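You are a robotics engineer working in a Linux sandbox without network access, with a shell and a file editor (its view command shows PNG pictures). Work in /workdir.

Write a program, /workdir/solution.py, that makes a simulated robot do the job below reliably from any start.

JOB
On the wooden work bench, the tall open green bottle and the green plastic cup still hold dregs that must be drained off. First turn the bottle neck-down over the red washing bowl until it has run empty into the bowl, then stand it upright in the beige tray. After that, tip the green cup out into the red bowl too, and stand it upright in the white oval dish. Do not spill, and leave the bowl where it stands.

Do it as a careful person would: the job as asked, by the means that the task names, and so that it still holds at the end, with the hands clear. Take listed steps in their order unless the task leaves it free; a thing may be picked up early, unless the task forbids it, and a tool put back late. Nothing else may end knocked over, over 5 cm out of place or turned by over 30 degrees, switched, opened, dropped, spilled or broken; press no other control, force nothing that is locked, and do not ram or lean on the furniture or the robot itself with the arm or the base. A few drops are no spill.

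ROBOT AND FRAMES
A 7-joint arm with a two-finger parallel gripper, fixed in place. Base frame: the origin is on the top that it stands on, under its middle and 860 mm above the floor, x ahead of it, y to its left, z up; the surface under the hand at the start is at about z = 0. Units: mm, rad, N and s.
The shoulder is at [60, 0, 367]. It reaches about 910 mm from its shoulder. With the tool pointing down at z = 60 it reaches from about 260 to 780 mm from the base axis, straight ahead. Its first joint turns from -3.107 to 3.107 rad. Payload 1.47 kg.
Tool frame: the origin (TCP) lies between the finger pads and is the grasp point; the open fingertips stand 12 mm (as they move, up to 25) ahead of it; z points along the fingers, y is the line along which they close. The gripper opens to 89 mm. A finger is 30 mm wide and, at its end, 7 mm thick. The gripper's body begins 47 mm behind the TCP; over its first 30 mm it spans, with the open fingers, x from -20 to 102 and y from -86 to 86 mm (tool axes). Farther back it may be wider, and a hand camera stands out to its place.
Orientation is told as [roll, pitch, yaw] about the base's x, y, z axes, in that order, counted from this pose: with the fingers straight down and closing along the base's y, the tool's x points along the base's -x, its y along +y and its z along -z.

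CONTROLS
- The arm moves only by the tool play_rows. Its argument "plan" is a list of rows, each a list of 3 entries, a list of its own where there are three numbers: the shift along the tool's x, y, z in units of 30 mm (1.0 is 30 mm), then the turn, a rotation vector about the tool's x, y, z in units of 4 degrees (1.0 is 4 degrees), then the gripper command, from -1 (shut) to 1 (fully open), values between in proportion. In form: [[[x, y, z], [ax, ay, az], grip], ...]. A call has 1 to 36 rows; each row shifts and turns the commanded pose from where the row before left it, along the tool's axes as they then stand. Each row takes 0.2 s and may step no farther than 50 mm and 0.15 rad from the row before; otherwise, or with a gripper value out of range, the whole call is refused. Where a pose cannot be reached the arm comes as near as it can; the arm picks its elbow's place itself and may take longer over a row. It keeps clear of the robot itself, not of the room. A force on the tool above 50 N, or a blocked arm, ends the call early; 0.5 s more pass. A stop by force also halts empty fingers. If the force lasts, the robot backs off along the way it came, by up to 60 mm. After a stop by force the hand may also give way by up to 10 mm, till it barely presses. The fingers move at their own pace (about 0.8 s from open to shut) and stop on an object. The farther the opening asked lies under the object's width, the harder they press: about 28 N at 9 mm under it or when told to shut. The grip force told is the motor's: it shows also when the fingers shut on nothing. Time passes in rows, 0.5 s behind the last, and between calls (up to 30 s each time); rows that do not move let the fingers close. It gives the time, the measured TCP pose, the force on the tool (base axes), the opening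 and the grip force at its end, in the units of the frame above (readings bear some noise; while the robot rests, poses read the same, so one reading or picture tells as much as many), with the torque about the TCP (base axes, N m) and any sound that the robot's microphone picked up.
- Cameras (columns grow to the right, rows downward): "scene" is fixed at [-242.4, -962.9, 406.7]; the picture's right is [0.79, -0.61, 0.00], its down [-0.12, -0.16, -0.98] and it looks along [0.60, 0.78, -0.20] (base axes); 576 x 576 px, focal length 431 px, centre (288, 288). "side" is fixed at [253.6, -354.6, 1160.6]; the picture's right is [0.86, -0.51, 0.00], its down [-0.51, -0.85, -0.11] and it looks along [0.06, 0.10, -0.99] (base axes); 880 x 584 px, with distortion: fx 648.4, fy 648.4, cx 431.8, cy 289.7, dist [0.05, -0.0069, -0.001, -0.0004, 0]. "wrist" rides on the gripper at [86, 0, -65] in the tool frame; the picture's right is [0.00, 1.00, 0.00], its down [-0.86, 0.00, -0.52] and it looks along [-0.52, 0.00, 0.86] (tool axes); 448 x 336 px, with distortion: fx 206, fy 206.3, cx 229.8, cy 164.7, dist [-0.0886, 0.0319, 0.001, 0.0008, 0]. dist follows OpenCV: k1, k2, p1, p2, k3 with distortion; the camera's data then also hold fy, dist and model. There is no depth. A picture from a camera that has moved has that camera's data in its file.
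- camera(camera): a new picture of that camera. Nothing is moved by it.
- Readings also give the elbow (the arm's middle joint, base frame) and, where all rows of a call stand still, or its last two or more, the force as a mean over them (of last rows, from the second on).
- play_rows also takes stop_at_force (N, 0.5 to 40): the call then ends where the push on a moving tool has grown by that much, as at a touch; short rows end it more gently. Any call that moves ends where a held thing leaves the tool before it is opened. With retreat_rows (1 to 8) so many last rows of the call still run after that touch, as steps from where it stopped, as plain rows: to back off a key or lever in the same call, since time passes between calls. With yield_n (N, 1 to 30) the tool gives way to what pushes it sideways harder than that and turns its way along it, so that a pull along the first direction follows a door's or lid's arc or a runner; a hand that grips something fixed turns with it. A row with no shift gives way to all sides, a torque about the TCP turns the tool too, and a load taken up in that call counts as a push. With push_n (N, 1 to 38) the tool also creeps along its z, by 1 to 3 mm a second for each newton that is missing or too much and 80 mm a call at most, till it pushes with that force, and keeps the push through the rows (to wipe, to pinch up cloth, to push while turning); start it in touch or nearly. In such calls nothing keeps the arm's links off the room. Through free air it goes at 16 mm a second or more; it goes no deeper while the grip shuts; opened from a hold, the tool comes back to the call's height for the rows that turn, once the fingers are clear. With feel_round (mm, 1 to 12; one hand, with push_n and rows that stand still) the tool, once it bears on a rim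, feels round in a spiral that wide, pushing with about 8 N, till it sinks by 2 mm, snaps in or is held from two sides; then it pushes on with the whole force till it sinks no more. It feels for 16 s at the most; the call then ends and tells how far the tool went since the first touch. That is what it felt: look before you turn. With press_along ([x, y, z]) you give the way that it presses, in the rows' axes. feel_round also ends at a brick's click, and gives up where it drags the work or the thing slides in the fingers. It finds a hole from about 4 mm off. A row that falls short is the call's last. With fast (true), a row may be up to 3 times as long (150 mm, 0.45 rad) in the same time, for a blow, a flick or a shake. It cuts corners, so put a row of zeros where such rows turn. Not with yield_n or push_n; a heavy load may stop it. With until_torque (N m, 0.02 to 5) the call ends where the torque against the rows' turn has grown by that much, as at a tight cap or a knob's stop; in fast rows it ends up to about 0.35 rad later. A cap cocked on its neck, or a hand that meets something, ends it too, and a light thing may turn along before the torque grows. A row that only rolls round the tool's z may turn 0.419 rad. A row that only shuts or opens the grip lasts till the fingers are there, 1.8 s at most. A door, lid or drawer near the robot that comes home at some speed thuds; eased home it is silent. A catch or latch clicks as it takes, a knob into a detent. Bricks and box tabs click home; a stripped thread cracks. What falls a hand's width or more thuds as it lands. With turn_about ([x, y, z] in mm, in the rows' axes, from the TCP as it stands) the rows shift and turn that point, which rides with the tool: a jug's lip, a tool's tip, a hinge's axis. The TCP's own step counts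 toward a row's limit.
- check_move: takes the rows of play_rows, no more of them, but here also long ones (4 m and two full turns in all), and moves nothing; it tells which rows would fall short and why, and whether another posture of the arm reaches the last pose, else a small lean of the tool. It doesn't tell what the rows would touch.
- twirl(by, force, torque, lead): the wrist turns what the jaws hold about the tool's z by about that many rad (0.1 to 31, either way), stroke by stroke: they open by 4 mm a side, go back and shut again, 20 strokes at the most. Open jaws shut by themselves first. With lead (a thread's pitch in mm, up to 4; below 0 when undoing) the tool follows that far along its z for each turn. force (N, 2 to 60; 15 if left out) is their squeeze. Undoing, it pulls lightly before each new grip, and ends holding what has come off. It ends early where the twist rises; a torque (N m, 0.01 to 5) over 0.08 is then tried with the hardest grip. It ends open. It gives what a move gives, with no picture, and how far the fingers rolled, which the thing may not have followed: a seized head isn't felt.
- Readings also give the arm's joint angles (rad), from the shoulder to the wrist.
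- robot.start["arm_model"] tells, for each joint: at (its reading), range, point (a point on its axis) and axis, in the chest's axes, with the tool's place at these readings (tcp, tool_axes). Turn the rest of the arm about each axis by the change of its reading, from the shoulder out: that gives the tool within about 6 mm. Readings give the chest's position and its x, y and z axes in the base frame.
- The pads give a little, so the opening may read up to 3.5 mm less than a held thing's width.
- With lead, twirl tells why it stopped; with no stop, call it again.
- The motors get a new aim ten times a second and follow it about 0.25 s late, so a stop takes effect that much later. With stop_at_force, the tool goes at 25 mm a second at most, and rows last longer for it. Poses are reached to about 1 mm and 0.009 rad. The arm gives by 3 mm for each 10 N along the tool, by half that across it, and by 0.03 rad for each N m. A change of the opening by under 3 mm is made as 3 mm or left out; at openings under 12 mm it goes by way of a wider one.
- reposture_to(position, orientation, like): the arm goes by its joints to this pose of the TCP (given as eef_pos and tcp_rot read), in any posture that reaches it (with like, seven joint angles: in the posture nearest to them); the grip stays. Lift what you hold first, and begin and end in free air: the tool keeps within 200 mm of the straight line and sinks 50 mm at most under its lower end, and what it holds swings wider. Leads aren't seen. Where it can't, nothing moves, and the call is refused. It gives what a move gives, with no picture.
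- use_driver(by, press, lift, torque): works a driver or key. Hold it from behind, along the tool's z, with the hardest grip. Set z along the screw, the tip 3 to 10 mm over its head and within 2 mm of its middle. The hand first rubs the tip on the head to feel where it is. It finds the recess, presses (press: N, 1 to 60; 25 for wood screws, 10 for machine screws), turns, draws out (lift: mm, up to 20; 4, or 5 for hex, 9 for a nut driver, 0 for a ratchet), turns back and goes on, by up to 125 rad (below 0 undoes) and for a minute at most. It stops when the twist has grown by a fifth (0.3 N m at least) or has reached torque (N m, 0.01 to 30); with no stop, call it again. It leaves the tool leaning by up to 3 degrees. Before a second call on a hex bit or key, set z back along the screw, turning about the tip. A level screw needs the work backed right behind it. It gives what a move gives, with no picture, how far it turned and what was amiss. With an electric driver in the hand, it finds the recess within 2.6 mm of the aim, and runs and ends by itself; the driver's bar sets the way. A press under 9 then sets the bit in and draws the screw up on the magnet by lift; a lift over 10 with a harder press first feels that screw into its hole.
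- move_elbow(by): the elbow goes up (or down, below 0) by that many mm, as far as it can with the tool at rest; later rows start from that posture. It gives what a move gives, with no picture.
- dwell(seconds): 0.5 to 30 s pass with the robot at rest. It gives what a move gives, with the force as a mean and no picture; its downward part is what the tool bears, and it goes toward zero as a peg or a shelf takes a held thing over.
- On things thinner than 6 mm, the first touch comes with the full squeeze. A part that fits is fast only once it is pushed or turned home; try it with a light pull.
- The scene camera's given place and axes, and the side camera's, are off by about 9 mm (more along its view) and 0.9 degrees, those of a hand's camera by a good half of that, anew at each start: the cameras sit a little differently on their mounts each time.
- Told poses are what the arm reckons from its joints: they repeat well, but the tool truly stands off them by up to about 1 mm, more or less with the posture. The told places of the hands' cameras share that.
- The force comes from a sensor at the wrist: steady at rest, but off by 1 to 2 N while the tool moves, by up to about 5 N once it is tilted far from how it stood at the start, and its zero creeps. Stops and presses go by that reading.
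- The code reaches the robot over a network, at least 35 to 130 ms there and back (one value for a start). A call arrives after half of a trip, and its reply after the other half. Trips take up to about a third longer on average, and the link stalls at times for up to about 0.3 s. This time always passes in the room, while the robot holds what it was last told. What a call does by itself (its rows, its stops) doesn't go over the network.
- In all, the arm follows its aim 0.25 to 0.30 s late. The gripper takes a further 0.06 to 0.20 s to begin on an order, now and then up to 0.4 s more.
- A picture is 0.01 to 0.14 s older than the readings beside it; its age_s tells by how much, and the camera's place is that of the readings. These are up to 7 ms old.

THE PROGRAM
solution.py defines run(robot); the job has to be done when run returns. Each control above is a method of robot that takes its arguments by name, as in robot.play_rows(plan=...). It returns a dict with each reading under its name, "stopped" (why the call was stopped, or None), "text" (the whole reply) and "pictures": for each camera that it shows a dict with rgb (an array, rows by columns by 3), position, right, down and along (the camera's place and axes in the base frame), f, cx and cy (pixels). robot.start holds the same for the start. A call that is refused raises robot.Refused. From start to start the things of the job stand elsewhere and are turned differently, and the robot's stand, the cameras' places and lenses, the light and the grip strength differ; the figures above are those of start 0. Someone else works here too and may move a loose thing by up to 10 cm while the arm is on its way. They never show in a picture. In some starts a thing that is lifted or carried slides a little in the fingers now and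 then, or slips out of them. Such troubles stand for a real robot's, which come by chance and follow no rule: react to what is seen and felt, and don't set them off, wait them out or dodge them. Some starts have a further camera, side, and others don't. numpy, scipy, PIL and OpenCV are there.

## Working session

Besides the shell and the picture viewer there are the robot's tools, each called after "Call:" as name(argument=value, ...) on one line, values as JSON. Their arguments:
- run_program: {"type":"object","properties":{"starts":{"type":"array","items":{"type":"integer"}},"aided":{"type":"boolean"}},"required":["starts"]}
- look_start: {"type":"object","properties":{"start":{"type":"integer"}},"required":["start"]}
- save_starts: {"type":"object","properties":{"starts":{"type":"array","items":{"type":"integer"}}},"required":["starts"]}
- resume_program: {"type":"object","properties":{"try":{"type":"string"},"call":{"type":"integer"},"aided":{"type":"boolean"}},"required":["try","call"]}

Start 0 reads:
time_s: 0.0
eef_pos: [457.1, -76.6, 372.3]
tcp_rot: [-0.002, -0.001, 0.002]
force: [0.0, 0.0, 0.0]
wrist_torque: [0.0, 0.0, 0.0]
opening: 88.8
finger_force: 0.0
joint angles: [-1.684, -0.831, 1.103, 2.112, 0.721, 1.506, 2.33]
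elbow: [129.0, 194.1, 582.1]
chest position: [-0.1, 0.0, 367.0]
chest axes: [[1.0, 0.0004, 0.0], [-0.0004, 1.0, 0.0], [0.0, 0.0, 1.0]]
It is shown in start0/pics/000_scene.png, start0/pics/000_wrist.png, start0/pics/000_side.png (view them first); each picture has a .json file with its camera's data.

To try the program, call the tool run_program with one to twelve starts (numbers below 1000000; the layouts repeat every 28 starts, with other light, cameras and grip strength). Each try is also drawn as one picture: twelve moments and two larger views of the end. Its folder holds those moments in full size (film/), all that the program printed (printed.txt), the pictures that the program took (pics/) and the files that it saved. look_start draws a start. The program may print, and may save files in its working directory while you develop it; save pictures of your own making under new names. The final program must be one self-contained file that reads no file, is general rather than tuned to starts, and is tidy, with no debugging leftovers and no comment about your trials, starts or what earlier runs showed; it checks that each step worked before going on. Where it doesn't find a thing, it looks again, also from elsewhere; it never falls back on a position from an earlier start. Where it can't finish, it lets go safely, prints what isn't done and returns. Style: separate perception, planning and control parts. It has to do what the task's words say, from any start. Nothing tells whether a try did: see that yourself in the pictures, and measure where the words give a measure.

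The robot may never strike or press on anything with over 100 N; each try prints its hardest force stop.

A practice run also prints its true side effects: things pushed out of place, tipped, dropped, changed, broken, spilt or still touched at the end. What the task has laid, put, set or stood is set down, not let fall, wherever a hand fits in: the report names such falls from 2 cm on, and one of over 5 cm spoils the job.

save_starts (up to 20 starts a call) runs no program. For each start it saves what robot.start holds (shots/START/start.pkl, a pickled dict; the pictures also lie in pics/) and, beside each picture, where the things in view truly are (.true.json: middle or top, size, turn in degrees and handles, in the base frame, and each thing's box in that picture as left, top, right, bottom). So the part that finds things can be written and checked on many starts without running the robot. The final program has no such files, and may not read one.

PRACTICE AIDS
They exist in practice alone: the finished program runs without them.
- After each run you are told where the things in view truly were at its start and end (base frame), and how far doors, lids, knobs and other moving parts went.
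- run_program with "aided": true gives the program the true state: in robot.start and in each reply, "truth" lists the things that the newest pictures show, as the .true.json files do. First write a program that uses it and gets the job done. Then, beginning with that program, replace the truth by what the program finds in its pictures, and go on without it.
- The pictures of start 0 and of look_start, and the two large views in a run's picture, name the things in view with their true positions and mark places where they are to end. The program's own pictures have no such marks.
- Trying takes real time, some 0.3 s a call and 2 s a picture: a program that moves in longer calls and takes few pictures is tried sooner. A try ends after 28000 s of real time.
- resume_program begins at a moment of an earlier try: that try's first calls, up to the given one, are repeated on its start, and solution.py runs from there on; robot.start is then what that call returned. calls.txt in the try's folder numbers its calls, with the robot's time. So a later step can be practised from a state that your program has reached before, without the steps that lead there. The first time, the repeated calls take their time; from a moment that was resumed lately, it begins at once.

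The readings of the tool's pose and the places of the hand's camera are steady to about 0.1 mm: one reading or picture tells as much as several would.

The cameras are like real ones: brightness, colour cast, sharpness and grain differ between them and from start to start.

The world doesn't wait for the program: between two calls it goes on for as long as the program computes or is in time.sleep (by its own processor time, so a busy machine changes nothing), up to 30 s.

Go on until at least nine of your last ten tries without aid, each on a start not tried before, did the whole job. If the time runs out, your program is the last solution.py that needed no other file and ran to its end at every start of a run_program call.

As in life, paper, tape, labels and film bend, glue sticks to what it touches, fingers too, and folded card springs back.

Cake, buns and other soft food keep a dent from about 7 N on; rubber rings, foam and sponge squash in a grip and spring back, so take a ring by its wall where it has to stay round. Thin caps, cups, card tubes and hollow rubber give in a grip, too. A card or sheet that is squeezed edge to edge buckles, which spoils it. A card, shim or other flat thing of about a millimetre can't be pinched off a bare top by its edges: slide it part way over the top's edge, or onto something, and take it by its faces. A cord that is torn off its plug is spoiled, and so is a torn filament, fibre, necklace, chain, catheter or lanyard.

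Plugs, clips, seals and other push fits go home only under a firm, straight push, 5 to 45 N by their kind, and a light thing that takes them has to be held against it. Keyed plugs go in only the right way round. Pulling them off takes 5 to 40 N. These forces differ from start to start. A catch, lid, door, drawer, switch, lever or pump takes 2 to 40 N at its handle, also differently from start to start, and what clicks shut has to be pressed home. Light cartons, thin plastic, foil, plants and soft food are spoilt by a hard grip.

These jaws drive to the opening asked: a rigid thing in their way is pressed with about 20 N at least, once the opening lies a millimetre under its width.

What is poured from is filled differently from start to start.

```bash
cd /workdir; ls -laR . | head -50; cat start0/pics/*.json; nproc; python3 -c "import cv2, scipy, numpy; print(cv2.__version__, scipy.__version__, numpy.__version__)"; pip list 2>/dev/null
```

```text
.:
total 16
drwxr-xr-x  4 agent agent 4096 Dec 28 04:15 .
drwxr-xr-x 22 root  root  4096 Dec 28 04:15 ..
drwxr-xr-x  2 agent agent 4096 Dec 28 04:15 pics
drwxr-xr-x  3 agent agent 4096 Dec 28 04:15 start0

./pics:
total 8
drwxr-xr-x 2 agent agent 4096 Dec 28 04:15 .
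drwxr-xr-x 4 agent agent 4096 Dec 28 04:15 ..

./start0:
total 12
drwxr-xr-x 3 agent agent 4096 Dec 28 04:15 .
drwxr-xr-x 4 agent agent 4096 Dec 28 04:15 ..
drwxr-xr-x 2 agent agent 4096 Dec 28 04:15 pics

./start0/pics:
total 1388
drwxr-xr-x 2 agent agent   4096 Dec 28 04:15 .
drwxr-xr-x 3 agent agent   4096 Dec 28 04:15 ..
-rw-r--r-- 1 agent agent    197 Jan  1  1970 000_scene.json
-rw-r--r-- 1 agent agent 489774 Jan  1  1970 000_scene.png
-rw-r--r-- 1 agent agent    274 Jan  1  1970 000_side.json
-rw-r--r-- 1 agent agent 680685 Jan  1  1970 000_side.png
-rw-r--r-- 1 agent agent    270 Jan  1  1970 000_wrist.json
-rw-r--r-- 1 agent agent 224026 Jan  1  1970 000_wrist.png
{"position": [-242.4, -962.9, 406.7], "right": [0.7933, -0.6088, 0.0], "down": [-0.1201, -0.1566, -0.9803], "along": [0.5968, 0.7777, -0.1974], "f": 430.9, "cx": 288.0, "cy": 288.0, "age_s": 0.028}{"position": [253.6, -354.6, 1160.6], "right": [0.8585, -0.5129, 0.0], "down": [-0.5097, -0.8531, -0.1115], "along": [0.0572, 0.0957, -0.9938], "f": 648.4, "cx": 431.8, "cy": 289.7, "fy": 648.4, "dist": [0.05, -0.0069, -0.001, -0.0004, 0], "model": "radial", "age_s": 0.054}{"position": [370.5, -75.7, 437.2], "right": [-0.0004, 1.0, -0.0027], "down": [0.8551, 0.0018, 0.5184], "along": [0.5184, -0.002, -0.8551], "f": 206.0, "cx": 229.8, "cy": 164.7, "fy": 206.3, "dist": [-0.0886, 0.0319, 0.001, 0.0008, 0], "model": "radial", "age_s": 0.041}2
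4.12.0 1.16.1 2.3.5
```

View /workdir/start0/pics/000_scene.png

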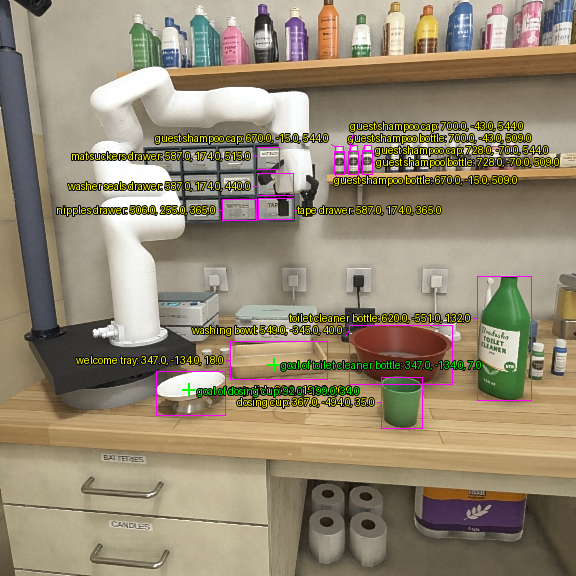

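View /workdir/start0/pics/000_wrist.png

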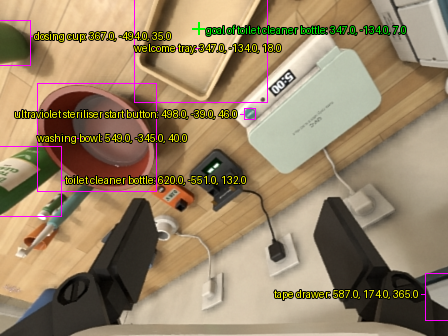

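View /workdir/start0/pics/000_side.png

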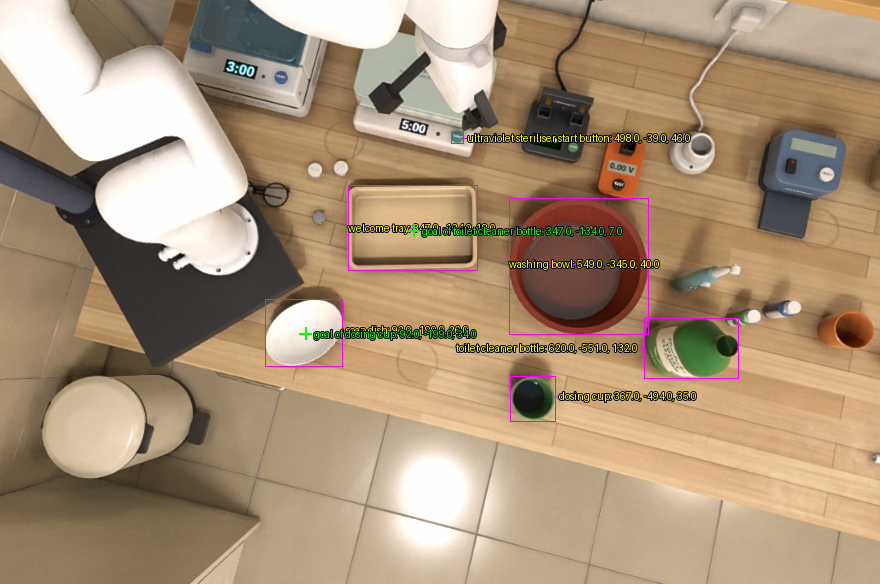

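Call:
save_starts(starts=[0,1,2,3,4,5,6,7,8,9,10,11,12,13,14,15,16,17,18,19])

```text
shots/0: start.pkl, pics/000_scene.true.json, pics/000_wrist.true.json, pics/000_side.true.json
shots/1: start.pkl, pics/000_scene.true.json, pics/000_wrist.true.json, pics/000_side.true.json
shots/2: start.pkl, pics/000_scene.true.json, pics/000_wrist.true.json, pics/000_side.true.json
shots/3: start.pkl, pics/000_scene.true.json, pics/000_wrist.true.json, pics/000_side.true.json
shots/4: start.pkl, pics/000_scene.true.json, pics/000_wrist.true.json, pics/000_side.true.json
shots/5: start.pkl, pics/000_scene.true.json, pics/000_wrist.true.json, pics/000_side.true.json
shots/6: start.pkl, pics/000_scene.true.json, pics/000_wrist.true.json, pics/000_side.true.json
shots/7: start.pkl, pics/000_scene.true.json, pics/000_wrist.true.json, pics/000_side.true.json
shots/8: start.pkl, pics/000_scene.true.json, pics/000_wrist.true.json, pics/000_side.true.json
shots/9: start.pkl, pics/000_scene.true.json, pics/000_wrist.true.json, pics/000_side.true.json
shots/10: start.pkl, pics/000_scene.true.json, pics/000_wrist.true.json, pics/000_side.true.json
shots/11: start.pkl, pics/000_scene.true.json, pics/000_wrist.true.json, pics/000_side.true.json
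shots/12: start.pkl, pics/000_scene.true.json, pics/000_wrist.true.json, pics/000_side.true.json
shots/13: start.pkl, pics/000_scene.true.json, pics/000_wrist.true.json, pics/000_side.true.json
shots/14: start.pkl, pics/000_scene.true.json, pics/000_wrist.true.json, pics/000_side.true.json
shots/15: start.pkl, pics/000_scene.true.json, pics/000_wrist.true.json, pics/000_side.true.json
shots/16: start.pkl, pics/000_scene.true.json, pics/000_wrist.true.json, pics/000_side.true.json
shots/17: start.pkl, pics/000_scene.true.json, pics/000_wrist.true.json, pics/000_side.true.json
start 18: the simulator could not run this start; take another
shots/19: start.pkl, pics/000_scene.true.json, pics/000_wrist.true.json, pics/000_side.true.json
```

Call:
save_starts(starts=[20,21,22,23,24,25,26,27,28,29,30,31,32,33,34,35,36,37,38,39])

```text
shots/20: start.pkl, pics/000_scene.true.json, pics/000_wrist.true.json, pics/000_side.true.json
shots/21: start.pkl, pics/000_scene.true.json, pics/000_wrist.true.json, pics/000_side.true.json
shots/22: start.pkl, pics/000_scene.true.json, pics/000_wrist.true.json, pics/000_side.true.json
shots/23: start.pkl, pics/000_scene.true.json, pics/000_wrist.true.json, pics/000_side.true.json
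shots/24: start.pkl, pics/000_scene.true.json, pics/000_wrist.true.json, pics/000_side.true.json
shots/25: start.pkl, pics/000_scene.true.json, pics/000_wrist.true.json, pics/000_side.true.json
shots/26: start.pkl, pics/000_scene.true.json, pics/000_wrist.true.json, pics/000_side.true.json
shots/27: start.pkl, pics/000_scene.true.json, pics/000_wrist.true.json, pics/000_side.true.json
shots/28: start.pkl, pics/000_scene.true.json, pics/000_wrist.true.json, pics/000_side.true.json
shots/29: start.pkl, pics/000_scene.true.json, pics/000_wrist.true.json, pics/000_side.true.json
shots/30: start.pkl, pics/000_scene.true.json, pics/000_wrist.true.json, pics/000_side.true.json
shots/31: start.pkl, pics/000_scene.true.json, pics/000_wrist.true.json, pics/000_side.true.json
shots/32: start.pkl, pics/000_scene.true.json, pics/000_wrist.true.json, pics/000_side.true.json
shots/33: start.pkl, pics/000_scene.true.json, pics/000_wrist.true.json, pics/000_side.true.json
shots/34: start.pkl, pics/000_scene.true.json, pics/000_wrist.true.json, pics/000_side.true.json
shots/35: start.pkl, pics/000_scene.true.json, pics/000_wrist.true.json, pics/000_side.true.json
shots/36: start.pkl, pics/000_scene.true.json, pics/000_wrist.true.json, pics/000_side.true.json
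shots/37: start.pkl, pics/000_scene.true.json, pics/000_wrist.true.json, pics/000_side.true.json
shots/38: start.pkl, pics/000_scene.true.json, pics/000_wrist.true.json, pics/000_side.true.json
shots/39: start.pkl, pics/000_scene.true.json, pics/000_wrist.true.json, pics/000_side.true.json
```

```bash
cd /workdir; ls shots/0 shots/0/pics; cat shots/0/pics/000_side.true.json; echo; cat shots/0/pics/000_scene.true.json; echo; python3 -c "
import pickle
d=pickle.load(open('shots/0/start.pkl','rb'))
for k,v in d.items():
    if k=='pictures':
        for c,p in v.items(): print(c,{a:(b if a!='rgb' else b.shape) for a,b in p.items()})
    else: print(k,':',v)
"
```

```text
shots/0:
pics
start.pkl

shots/0/pics:
000_scene.json
000_scene.png
000_scene.true.json
000_side.json
000_side.png
000_side.true.json
000_wrist.json
000_wrist.png
000_wrist.true.json
{"time_s": 0.0, "things": [{"name": "toilet cleaner bottle", "centre": [620.0, -551.0, 132.0], "size": [88.0, 70.0, 263.0], "yaw": -99.0, "tilt": 0, "foot_top_z": [0.0, 263.0], "box": [644, 318, 738, 378]}, {"name": "washing bowl", "centre": [549.0, -345.0, 40.0], "size": [232.0, 232.0, 81.0], "yaw": -45.0, "tilt": 0, "foot_top_z": [0.0, 81.0], "box": [509, 198, 648, 334]}, {"name": "welcome tray", "centre": [347.0, -134.0, 18.0], "size": [220.0, 140.0, 35.0], "yaw": -30.0, "tilt": 0, "foot_top_z": [0.0, 35.0], "box": [348, 185, 477, 270]}, {"name": "dosing cup", "centre": [367.0, -494.0, 35.0], "size": [72.0, 68.0, 70.0], "yaw": -146.0, "tilt": 0, "foot_top_z": [0.0, 70.0], "box": [510, 376, 555, 421]}, {"name": "soap dish", "centre": [92.0, -199.0, 26.0], "size": [140.0, 96.0, 53.0], "yaw": 0.0, "tilt": 0, "foot_top_z": [0.0, 53.0], "box": [265, 299, 342, 366]}, {"name": "guest shampoo bottle", "centre": [670.0, -15.0, 509.0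], "size": [27.0, 25.0, 77.0], "yaw": -38.0, "tilt": 0, "foot_top_z": [470.0, 547.0]}, {"name": "guest shampoo bottle", "centre": [700.0, -43.0, 509.0], "size": [27.0, 25.0, 77.0], "yaw": -40.0, "tilt": 0, "foot_top_z": [470.0, 547.0]}, {"name": "guest shampoo cap", "centre": [670.0, -15.0, 544.0], "size": [21.0, 21.0, 14.0], "yaw": -38.0, "tilt": 0, "foot_top_z": [537.0, 551.0]}, {"name": "tape drawer", "centre": [587.0, 174.0, 365.0], "handles": [[530.0, 117.0, 360.0]], "moves": "slides", "axis": [-0.71, -0.71, 0.0], "now": 0.0, "shut_open": [0.0, 110.0]}, {"name": "washer seals drawer", "centre": [587.0, 174.0, 440.0], "handles": [[530.0, 117.0, 435.0]], "moves": "slides", "axis": [-0.71, -0.71, 0.0], "now": 0.0, "shut_open": [0.0, 110.0]}, {"name": "guest shampoo cap", "centre": [700.0, -43.0, 544.0], "size": [21.0, 21.0, 14.0], "yaw": -40.0, "tilt": 0, "foot_top_z": [537.0, 551.0]}, {"name": "guest shampoo bottle", "centre": [728.0, -70.0, 509.0], "size": [27.0, 25.0, 77.0], "yaw": -46.0, "tilt": 0, "foot_top_z": [470.0, 547.0]}, {"name": "mat suckers drawer", "centre": [587.0, 174.0, 515.0], "handles": [[530.0, 117.0, 510.0]], "moves": "slides", "axis": [-0.71, -0.71, 0.0], "now": 0.0, "shut_open": [0.0, 110.0]}, {"name": "guest shampoo cap", "centre": [728.0, -70.0, 544.0], "size": [21.0, 21.0, 14.0], "yaw": -46.0, "tilt": 0, "foot_top_z": [537.0, 551.0]}, {"name": "ultraviolet steriliser start button", "centre": [498.0, -39.0, 46.0], "handles": [[498.0, -39.0, 50.0]], "moves": "slides", "axis": [0.0, 0.0, -1.0], "now": -0.0, "shut_open": [0.0, 3.0], "box": [451, 131, 463, 143]}, {"name": "nipples drawer", "centre": [506.0, 255.0, 365.0], "handles": [[449.0, 198.0, 360.0]], "moves": "slides", "axis": [-0.71, -0.71, 0.0], "now": 0.0, "shut_open": [0.0, 110.0]}]}
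{"time_s": 0.0, "things": [{"name": "toilet cleaner bottle", "centre": [620.0, -551.0, 132.0], "size": [88.0, 70.0, 263.0], "yaw": -99.0, "tilt": 0, "foot_top_z": [0.0, 263.0], "box": [477, 276, 531, 400]}, {"name": "washing bowl", "centre": [549.0, -345.0, 40.0], "size": [232.0, 232.0, 81.0], "yaw": -45.0, "tilt": 0, "foot_top_z": [0.0, 81.0], "box": [349, 325, 452, 384]}, {"name": "welcome tray", "centre": [347.0, -134.0, 18.0], "size": [220.0, 140.0, 35.0], "yaw": -30.0, "tilt": 0, "foot_top_z": [0.0, 35.0], "box": [230, 341, 327, 379]}, {"name": "dosing cup", "centre": [367.0, -494.0, 35.0], "size": [72.0, 68.0, 70.0], "yaw": -146.0, "tilt": 0, "foot_top_z": [0.0, 70.0], "box": [381, 377, 422, 428]}, {"name": "soap dish", "centre": [92.0, -199.0, 26.0], "size": [140.0, 96.0, 53.0], "yaw": 0.0, "tilt": 0, "foot_top_z": [0.0, 53.0], "box": [156, 371, 225, 415]}, {"name": "guest shampoo bottle", "centre": [670.0, -15.0, 509.0], "size": [27.0, 25.0, 77.0], "yaw": -38.0, "tilt": 0, "foot_top_z": [470.0, 547.0], "box": [334, 151, 344, 174]}, {"name": "guest shampoo bottle", "centre": [700.0, -43.0, 509.0], "size": [27.0, 25.0, 77.0], "yaw": -40.0, "tilt": 0, "foot_top_z": [470.0, 547.0], "box": [348, 151, 358, 174]}, {"name": "guest shampoo cap", "centre": [670.0, -15.0, 544.0], "size": [21.0, 21.0, 14.0], "yaw": -38.0, "tilt": 0, "foot_top_z": [537.0, 551.0], "box": [335, 146, 343, 152]}, {"name": "tape drawer", "centre": [587.0, 174.0, 365.0], "handles": [[530.0, 117.0, 360.0]], "moves": "slides", "axis": [-0.71, -0.71, 0.0], "now": 0.0, "shut_open": [0.0, 110.0], "box": [258, 198, 293, 219]}, {"name": "washer seals drawer", "centre": [587.0, 174.0, 440.0], "handles": [[530.0, 117.0, 435.0]], "moves": "slides", "axis": [-0.71, -0.71, 0.0], "now": 0.0, "shut_open": [0.0,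 110.0], "box": [257, 173, 293, 195]}, {"name": "guest shampoo cap", "centre": [700.0, -43.0, 544.0], "size": [21.0, 21.0, 14.0], "yaw": -40.0, "tilt": 0, "foot_top_z": [537.0, 551.0], "box": [350, 145, 357, 151]}, {"name": "guest shampoo bottle", "centre": [728.0, -70.0, 509.0], "size": [27.0, 25.0, 77.0], "yaw": -46.0, "tilt": 0, "foot_top_z": [470.0, 547.0], "box": [362, 150, 372, 174]}, {"name": "mat suckers drawer", "centre": [587.0, 174.0, 515.0], "handles": [[530.0, 117.0, 510.0]], "moves": "slides", "axis": [-0.71, -0.71, 0.0], "now": 0.0, "shut_open": [0.0, 110.0], "box": [257, 147, 279, 169]}, {"name": "guest shampoo cap", "centre": [728.0, -70.0, 544.0], "size": [21.0, 21.0, 14.0], "yaw": -46.0, "tilt": 0, "foot_top_z": [537.0, 551.0], "box": [364, 145, 371, 151]}, {"name": "ultraviolet steriliser start button", "centre": [498.0, -39.0, 46.0], "handles": [[498.0, -39.0, 50.0]], "moves": "slides", "axis": [0.0, 0.0, -1.0], "now": -0.0, "shut_open": [0.0, 3.0]}, {"name": "nipples drawer", "centre": [506.0, 255.0, 365.0], "handles": [[449.0, 198.0, 360.0]], "moves": "slides", "axis": [-0.71, -0.71, 0.0], "now": 0.0, "shut_open": [0.0, 110.0], "box": [222, 199, 256, 220]}]}
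stopped : None
text : time_s: 0.0
eef_pos: [457.1, -76.6, 372.3]
tcp_rot: [-0.002, -0.001, 0.002]
force: [0.0, 0.0, 0.0]
wrist_torque: [0.0, 0.0, 0.0]
opening: 88.8
finger_force: 0.0
joint angles: [-1.684, -0.831, 1.103, 2.112, 0.721, 1.506, 2.33]
elbow: [129.0, 194.1, 582.1]
chest position: [-0.1, 0.0, 367.0]
chest axes: [[1.0, 0.0004, 0.0], [-0.0004, 1.0, 0.0], [0.0, 0.0, 1.0]]
time_s : 0.0
eef_pos : [457.1, -76.6, 372.3]
tcp_rot : [-0.002, -0.001, 0.002]
force : [0.0, 0.0, 0.0]
wrist_torque : [0.0, 0.0, 0.0]
opening : 88.8
finger_force : 0.0
joint angles : [-1.684, -0.831, 1.103, 2.112, 0.721, 1.506, 2.33]
elbow : [129.0, 194.1, 582.1]
chest position : [-0.1, 0.0, 367.0]
chest axes : [[1.0, 0.0004, 0.0], [-0.0004, 1.0, 0.0], [0.0, 0.0, 1.0]]
scene {'position': array([-242.4, -962.9,  406.7]), 'right': array([ 0.7933, -0.6088,  0.    ]), 'down': array([-0.1201, -0.1566, -0.9803]), 'along': array([ 0.5968,  0.7777, -0.1974]), 'f': 430.9, 'cx': 288.0, 'cy': 288.0, 'age_s': 0.028, 'rgb': (576, 576, 3)}
wrist {'position': array([370.5, -75.7, 437.2]), 'right': array([-4.0e-04,  1.0e+00, -2.7e-03]), 'down': array([0.8551, 0.0018, 0.5184]), 'along': array([ 0.5184, -0.002 , -0.8551]), 'f': 206.0, 'cx': 229.8, 'cy': 164.7, 'fy': 206.3, 'dist': array([-0.0886,  0.0319,  0.001 ,  0.0008,  0.    ]), 'model': 'radial', 'age_s': 0.041, 'rgb': (336, 448, 3)}
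side {'position': array([ 253.6, -354.6, 1160.6]), 'right': array([ 0.8585, -0.5129,  0.    ]), 'down': array([-0.5097, -0.8531, -0.1115]), 'along': array([ 0.0572,  0.0957, -0.9938]), 'f': 648.4, 'cx': 431.8, 'cy': 289.7, 'fy': 648.4, 'dist': array([ 0.05  , -0.0069, -0.001 , -0.0004,  0.    ]), 'model': 'radial', 'age_s': 0.054, 'rgb': (584, 880, 3)}
arm_model : {'at': [-1.68354, -0.83043, 1.10305, 2.1122, 0.72082, 1.50535, 2.33036], 'range': [[-3.05433, 3.05433], [-2.02458, 2.05949], [-3.05433, 3.05433], [-0.05236, 3.15905], [-3.05433, 3.05433], [-1.65806, 3.10669], [-3.05433, 3.05433]], 'point': [[60.0, 0.0, 0.0], [60.0, 0.0, 0.0], [84.3, 214.9, 197.7], [129.1, 193.8, 215.1], [404.3, -21.2, 251.9], [404.3, -21.2, 251.9], [456.9, -76.5, 155.1]], 'axis': [[0.0, 0.0, 1.0], [0.9937, -0.1125, 0.0], [0.083, 0.7336, 0.6745], [0.5157, 0.5476, -0.6589], [0.688, -0.723, -0.0623], [0.7244, 0.6894, -0.0003], [0.0019, -0.0024, -1.0]], 'slides': [False, False, False, False, False, False, False], 'tcp': [457.2, -76.8, 5.3], 'tool_axes': [[-1.0, -0.001, -0.0019], [-0.001, 1.0, -0.0024], [0.0019, -0.0024, -1.0]]}
```

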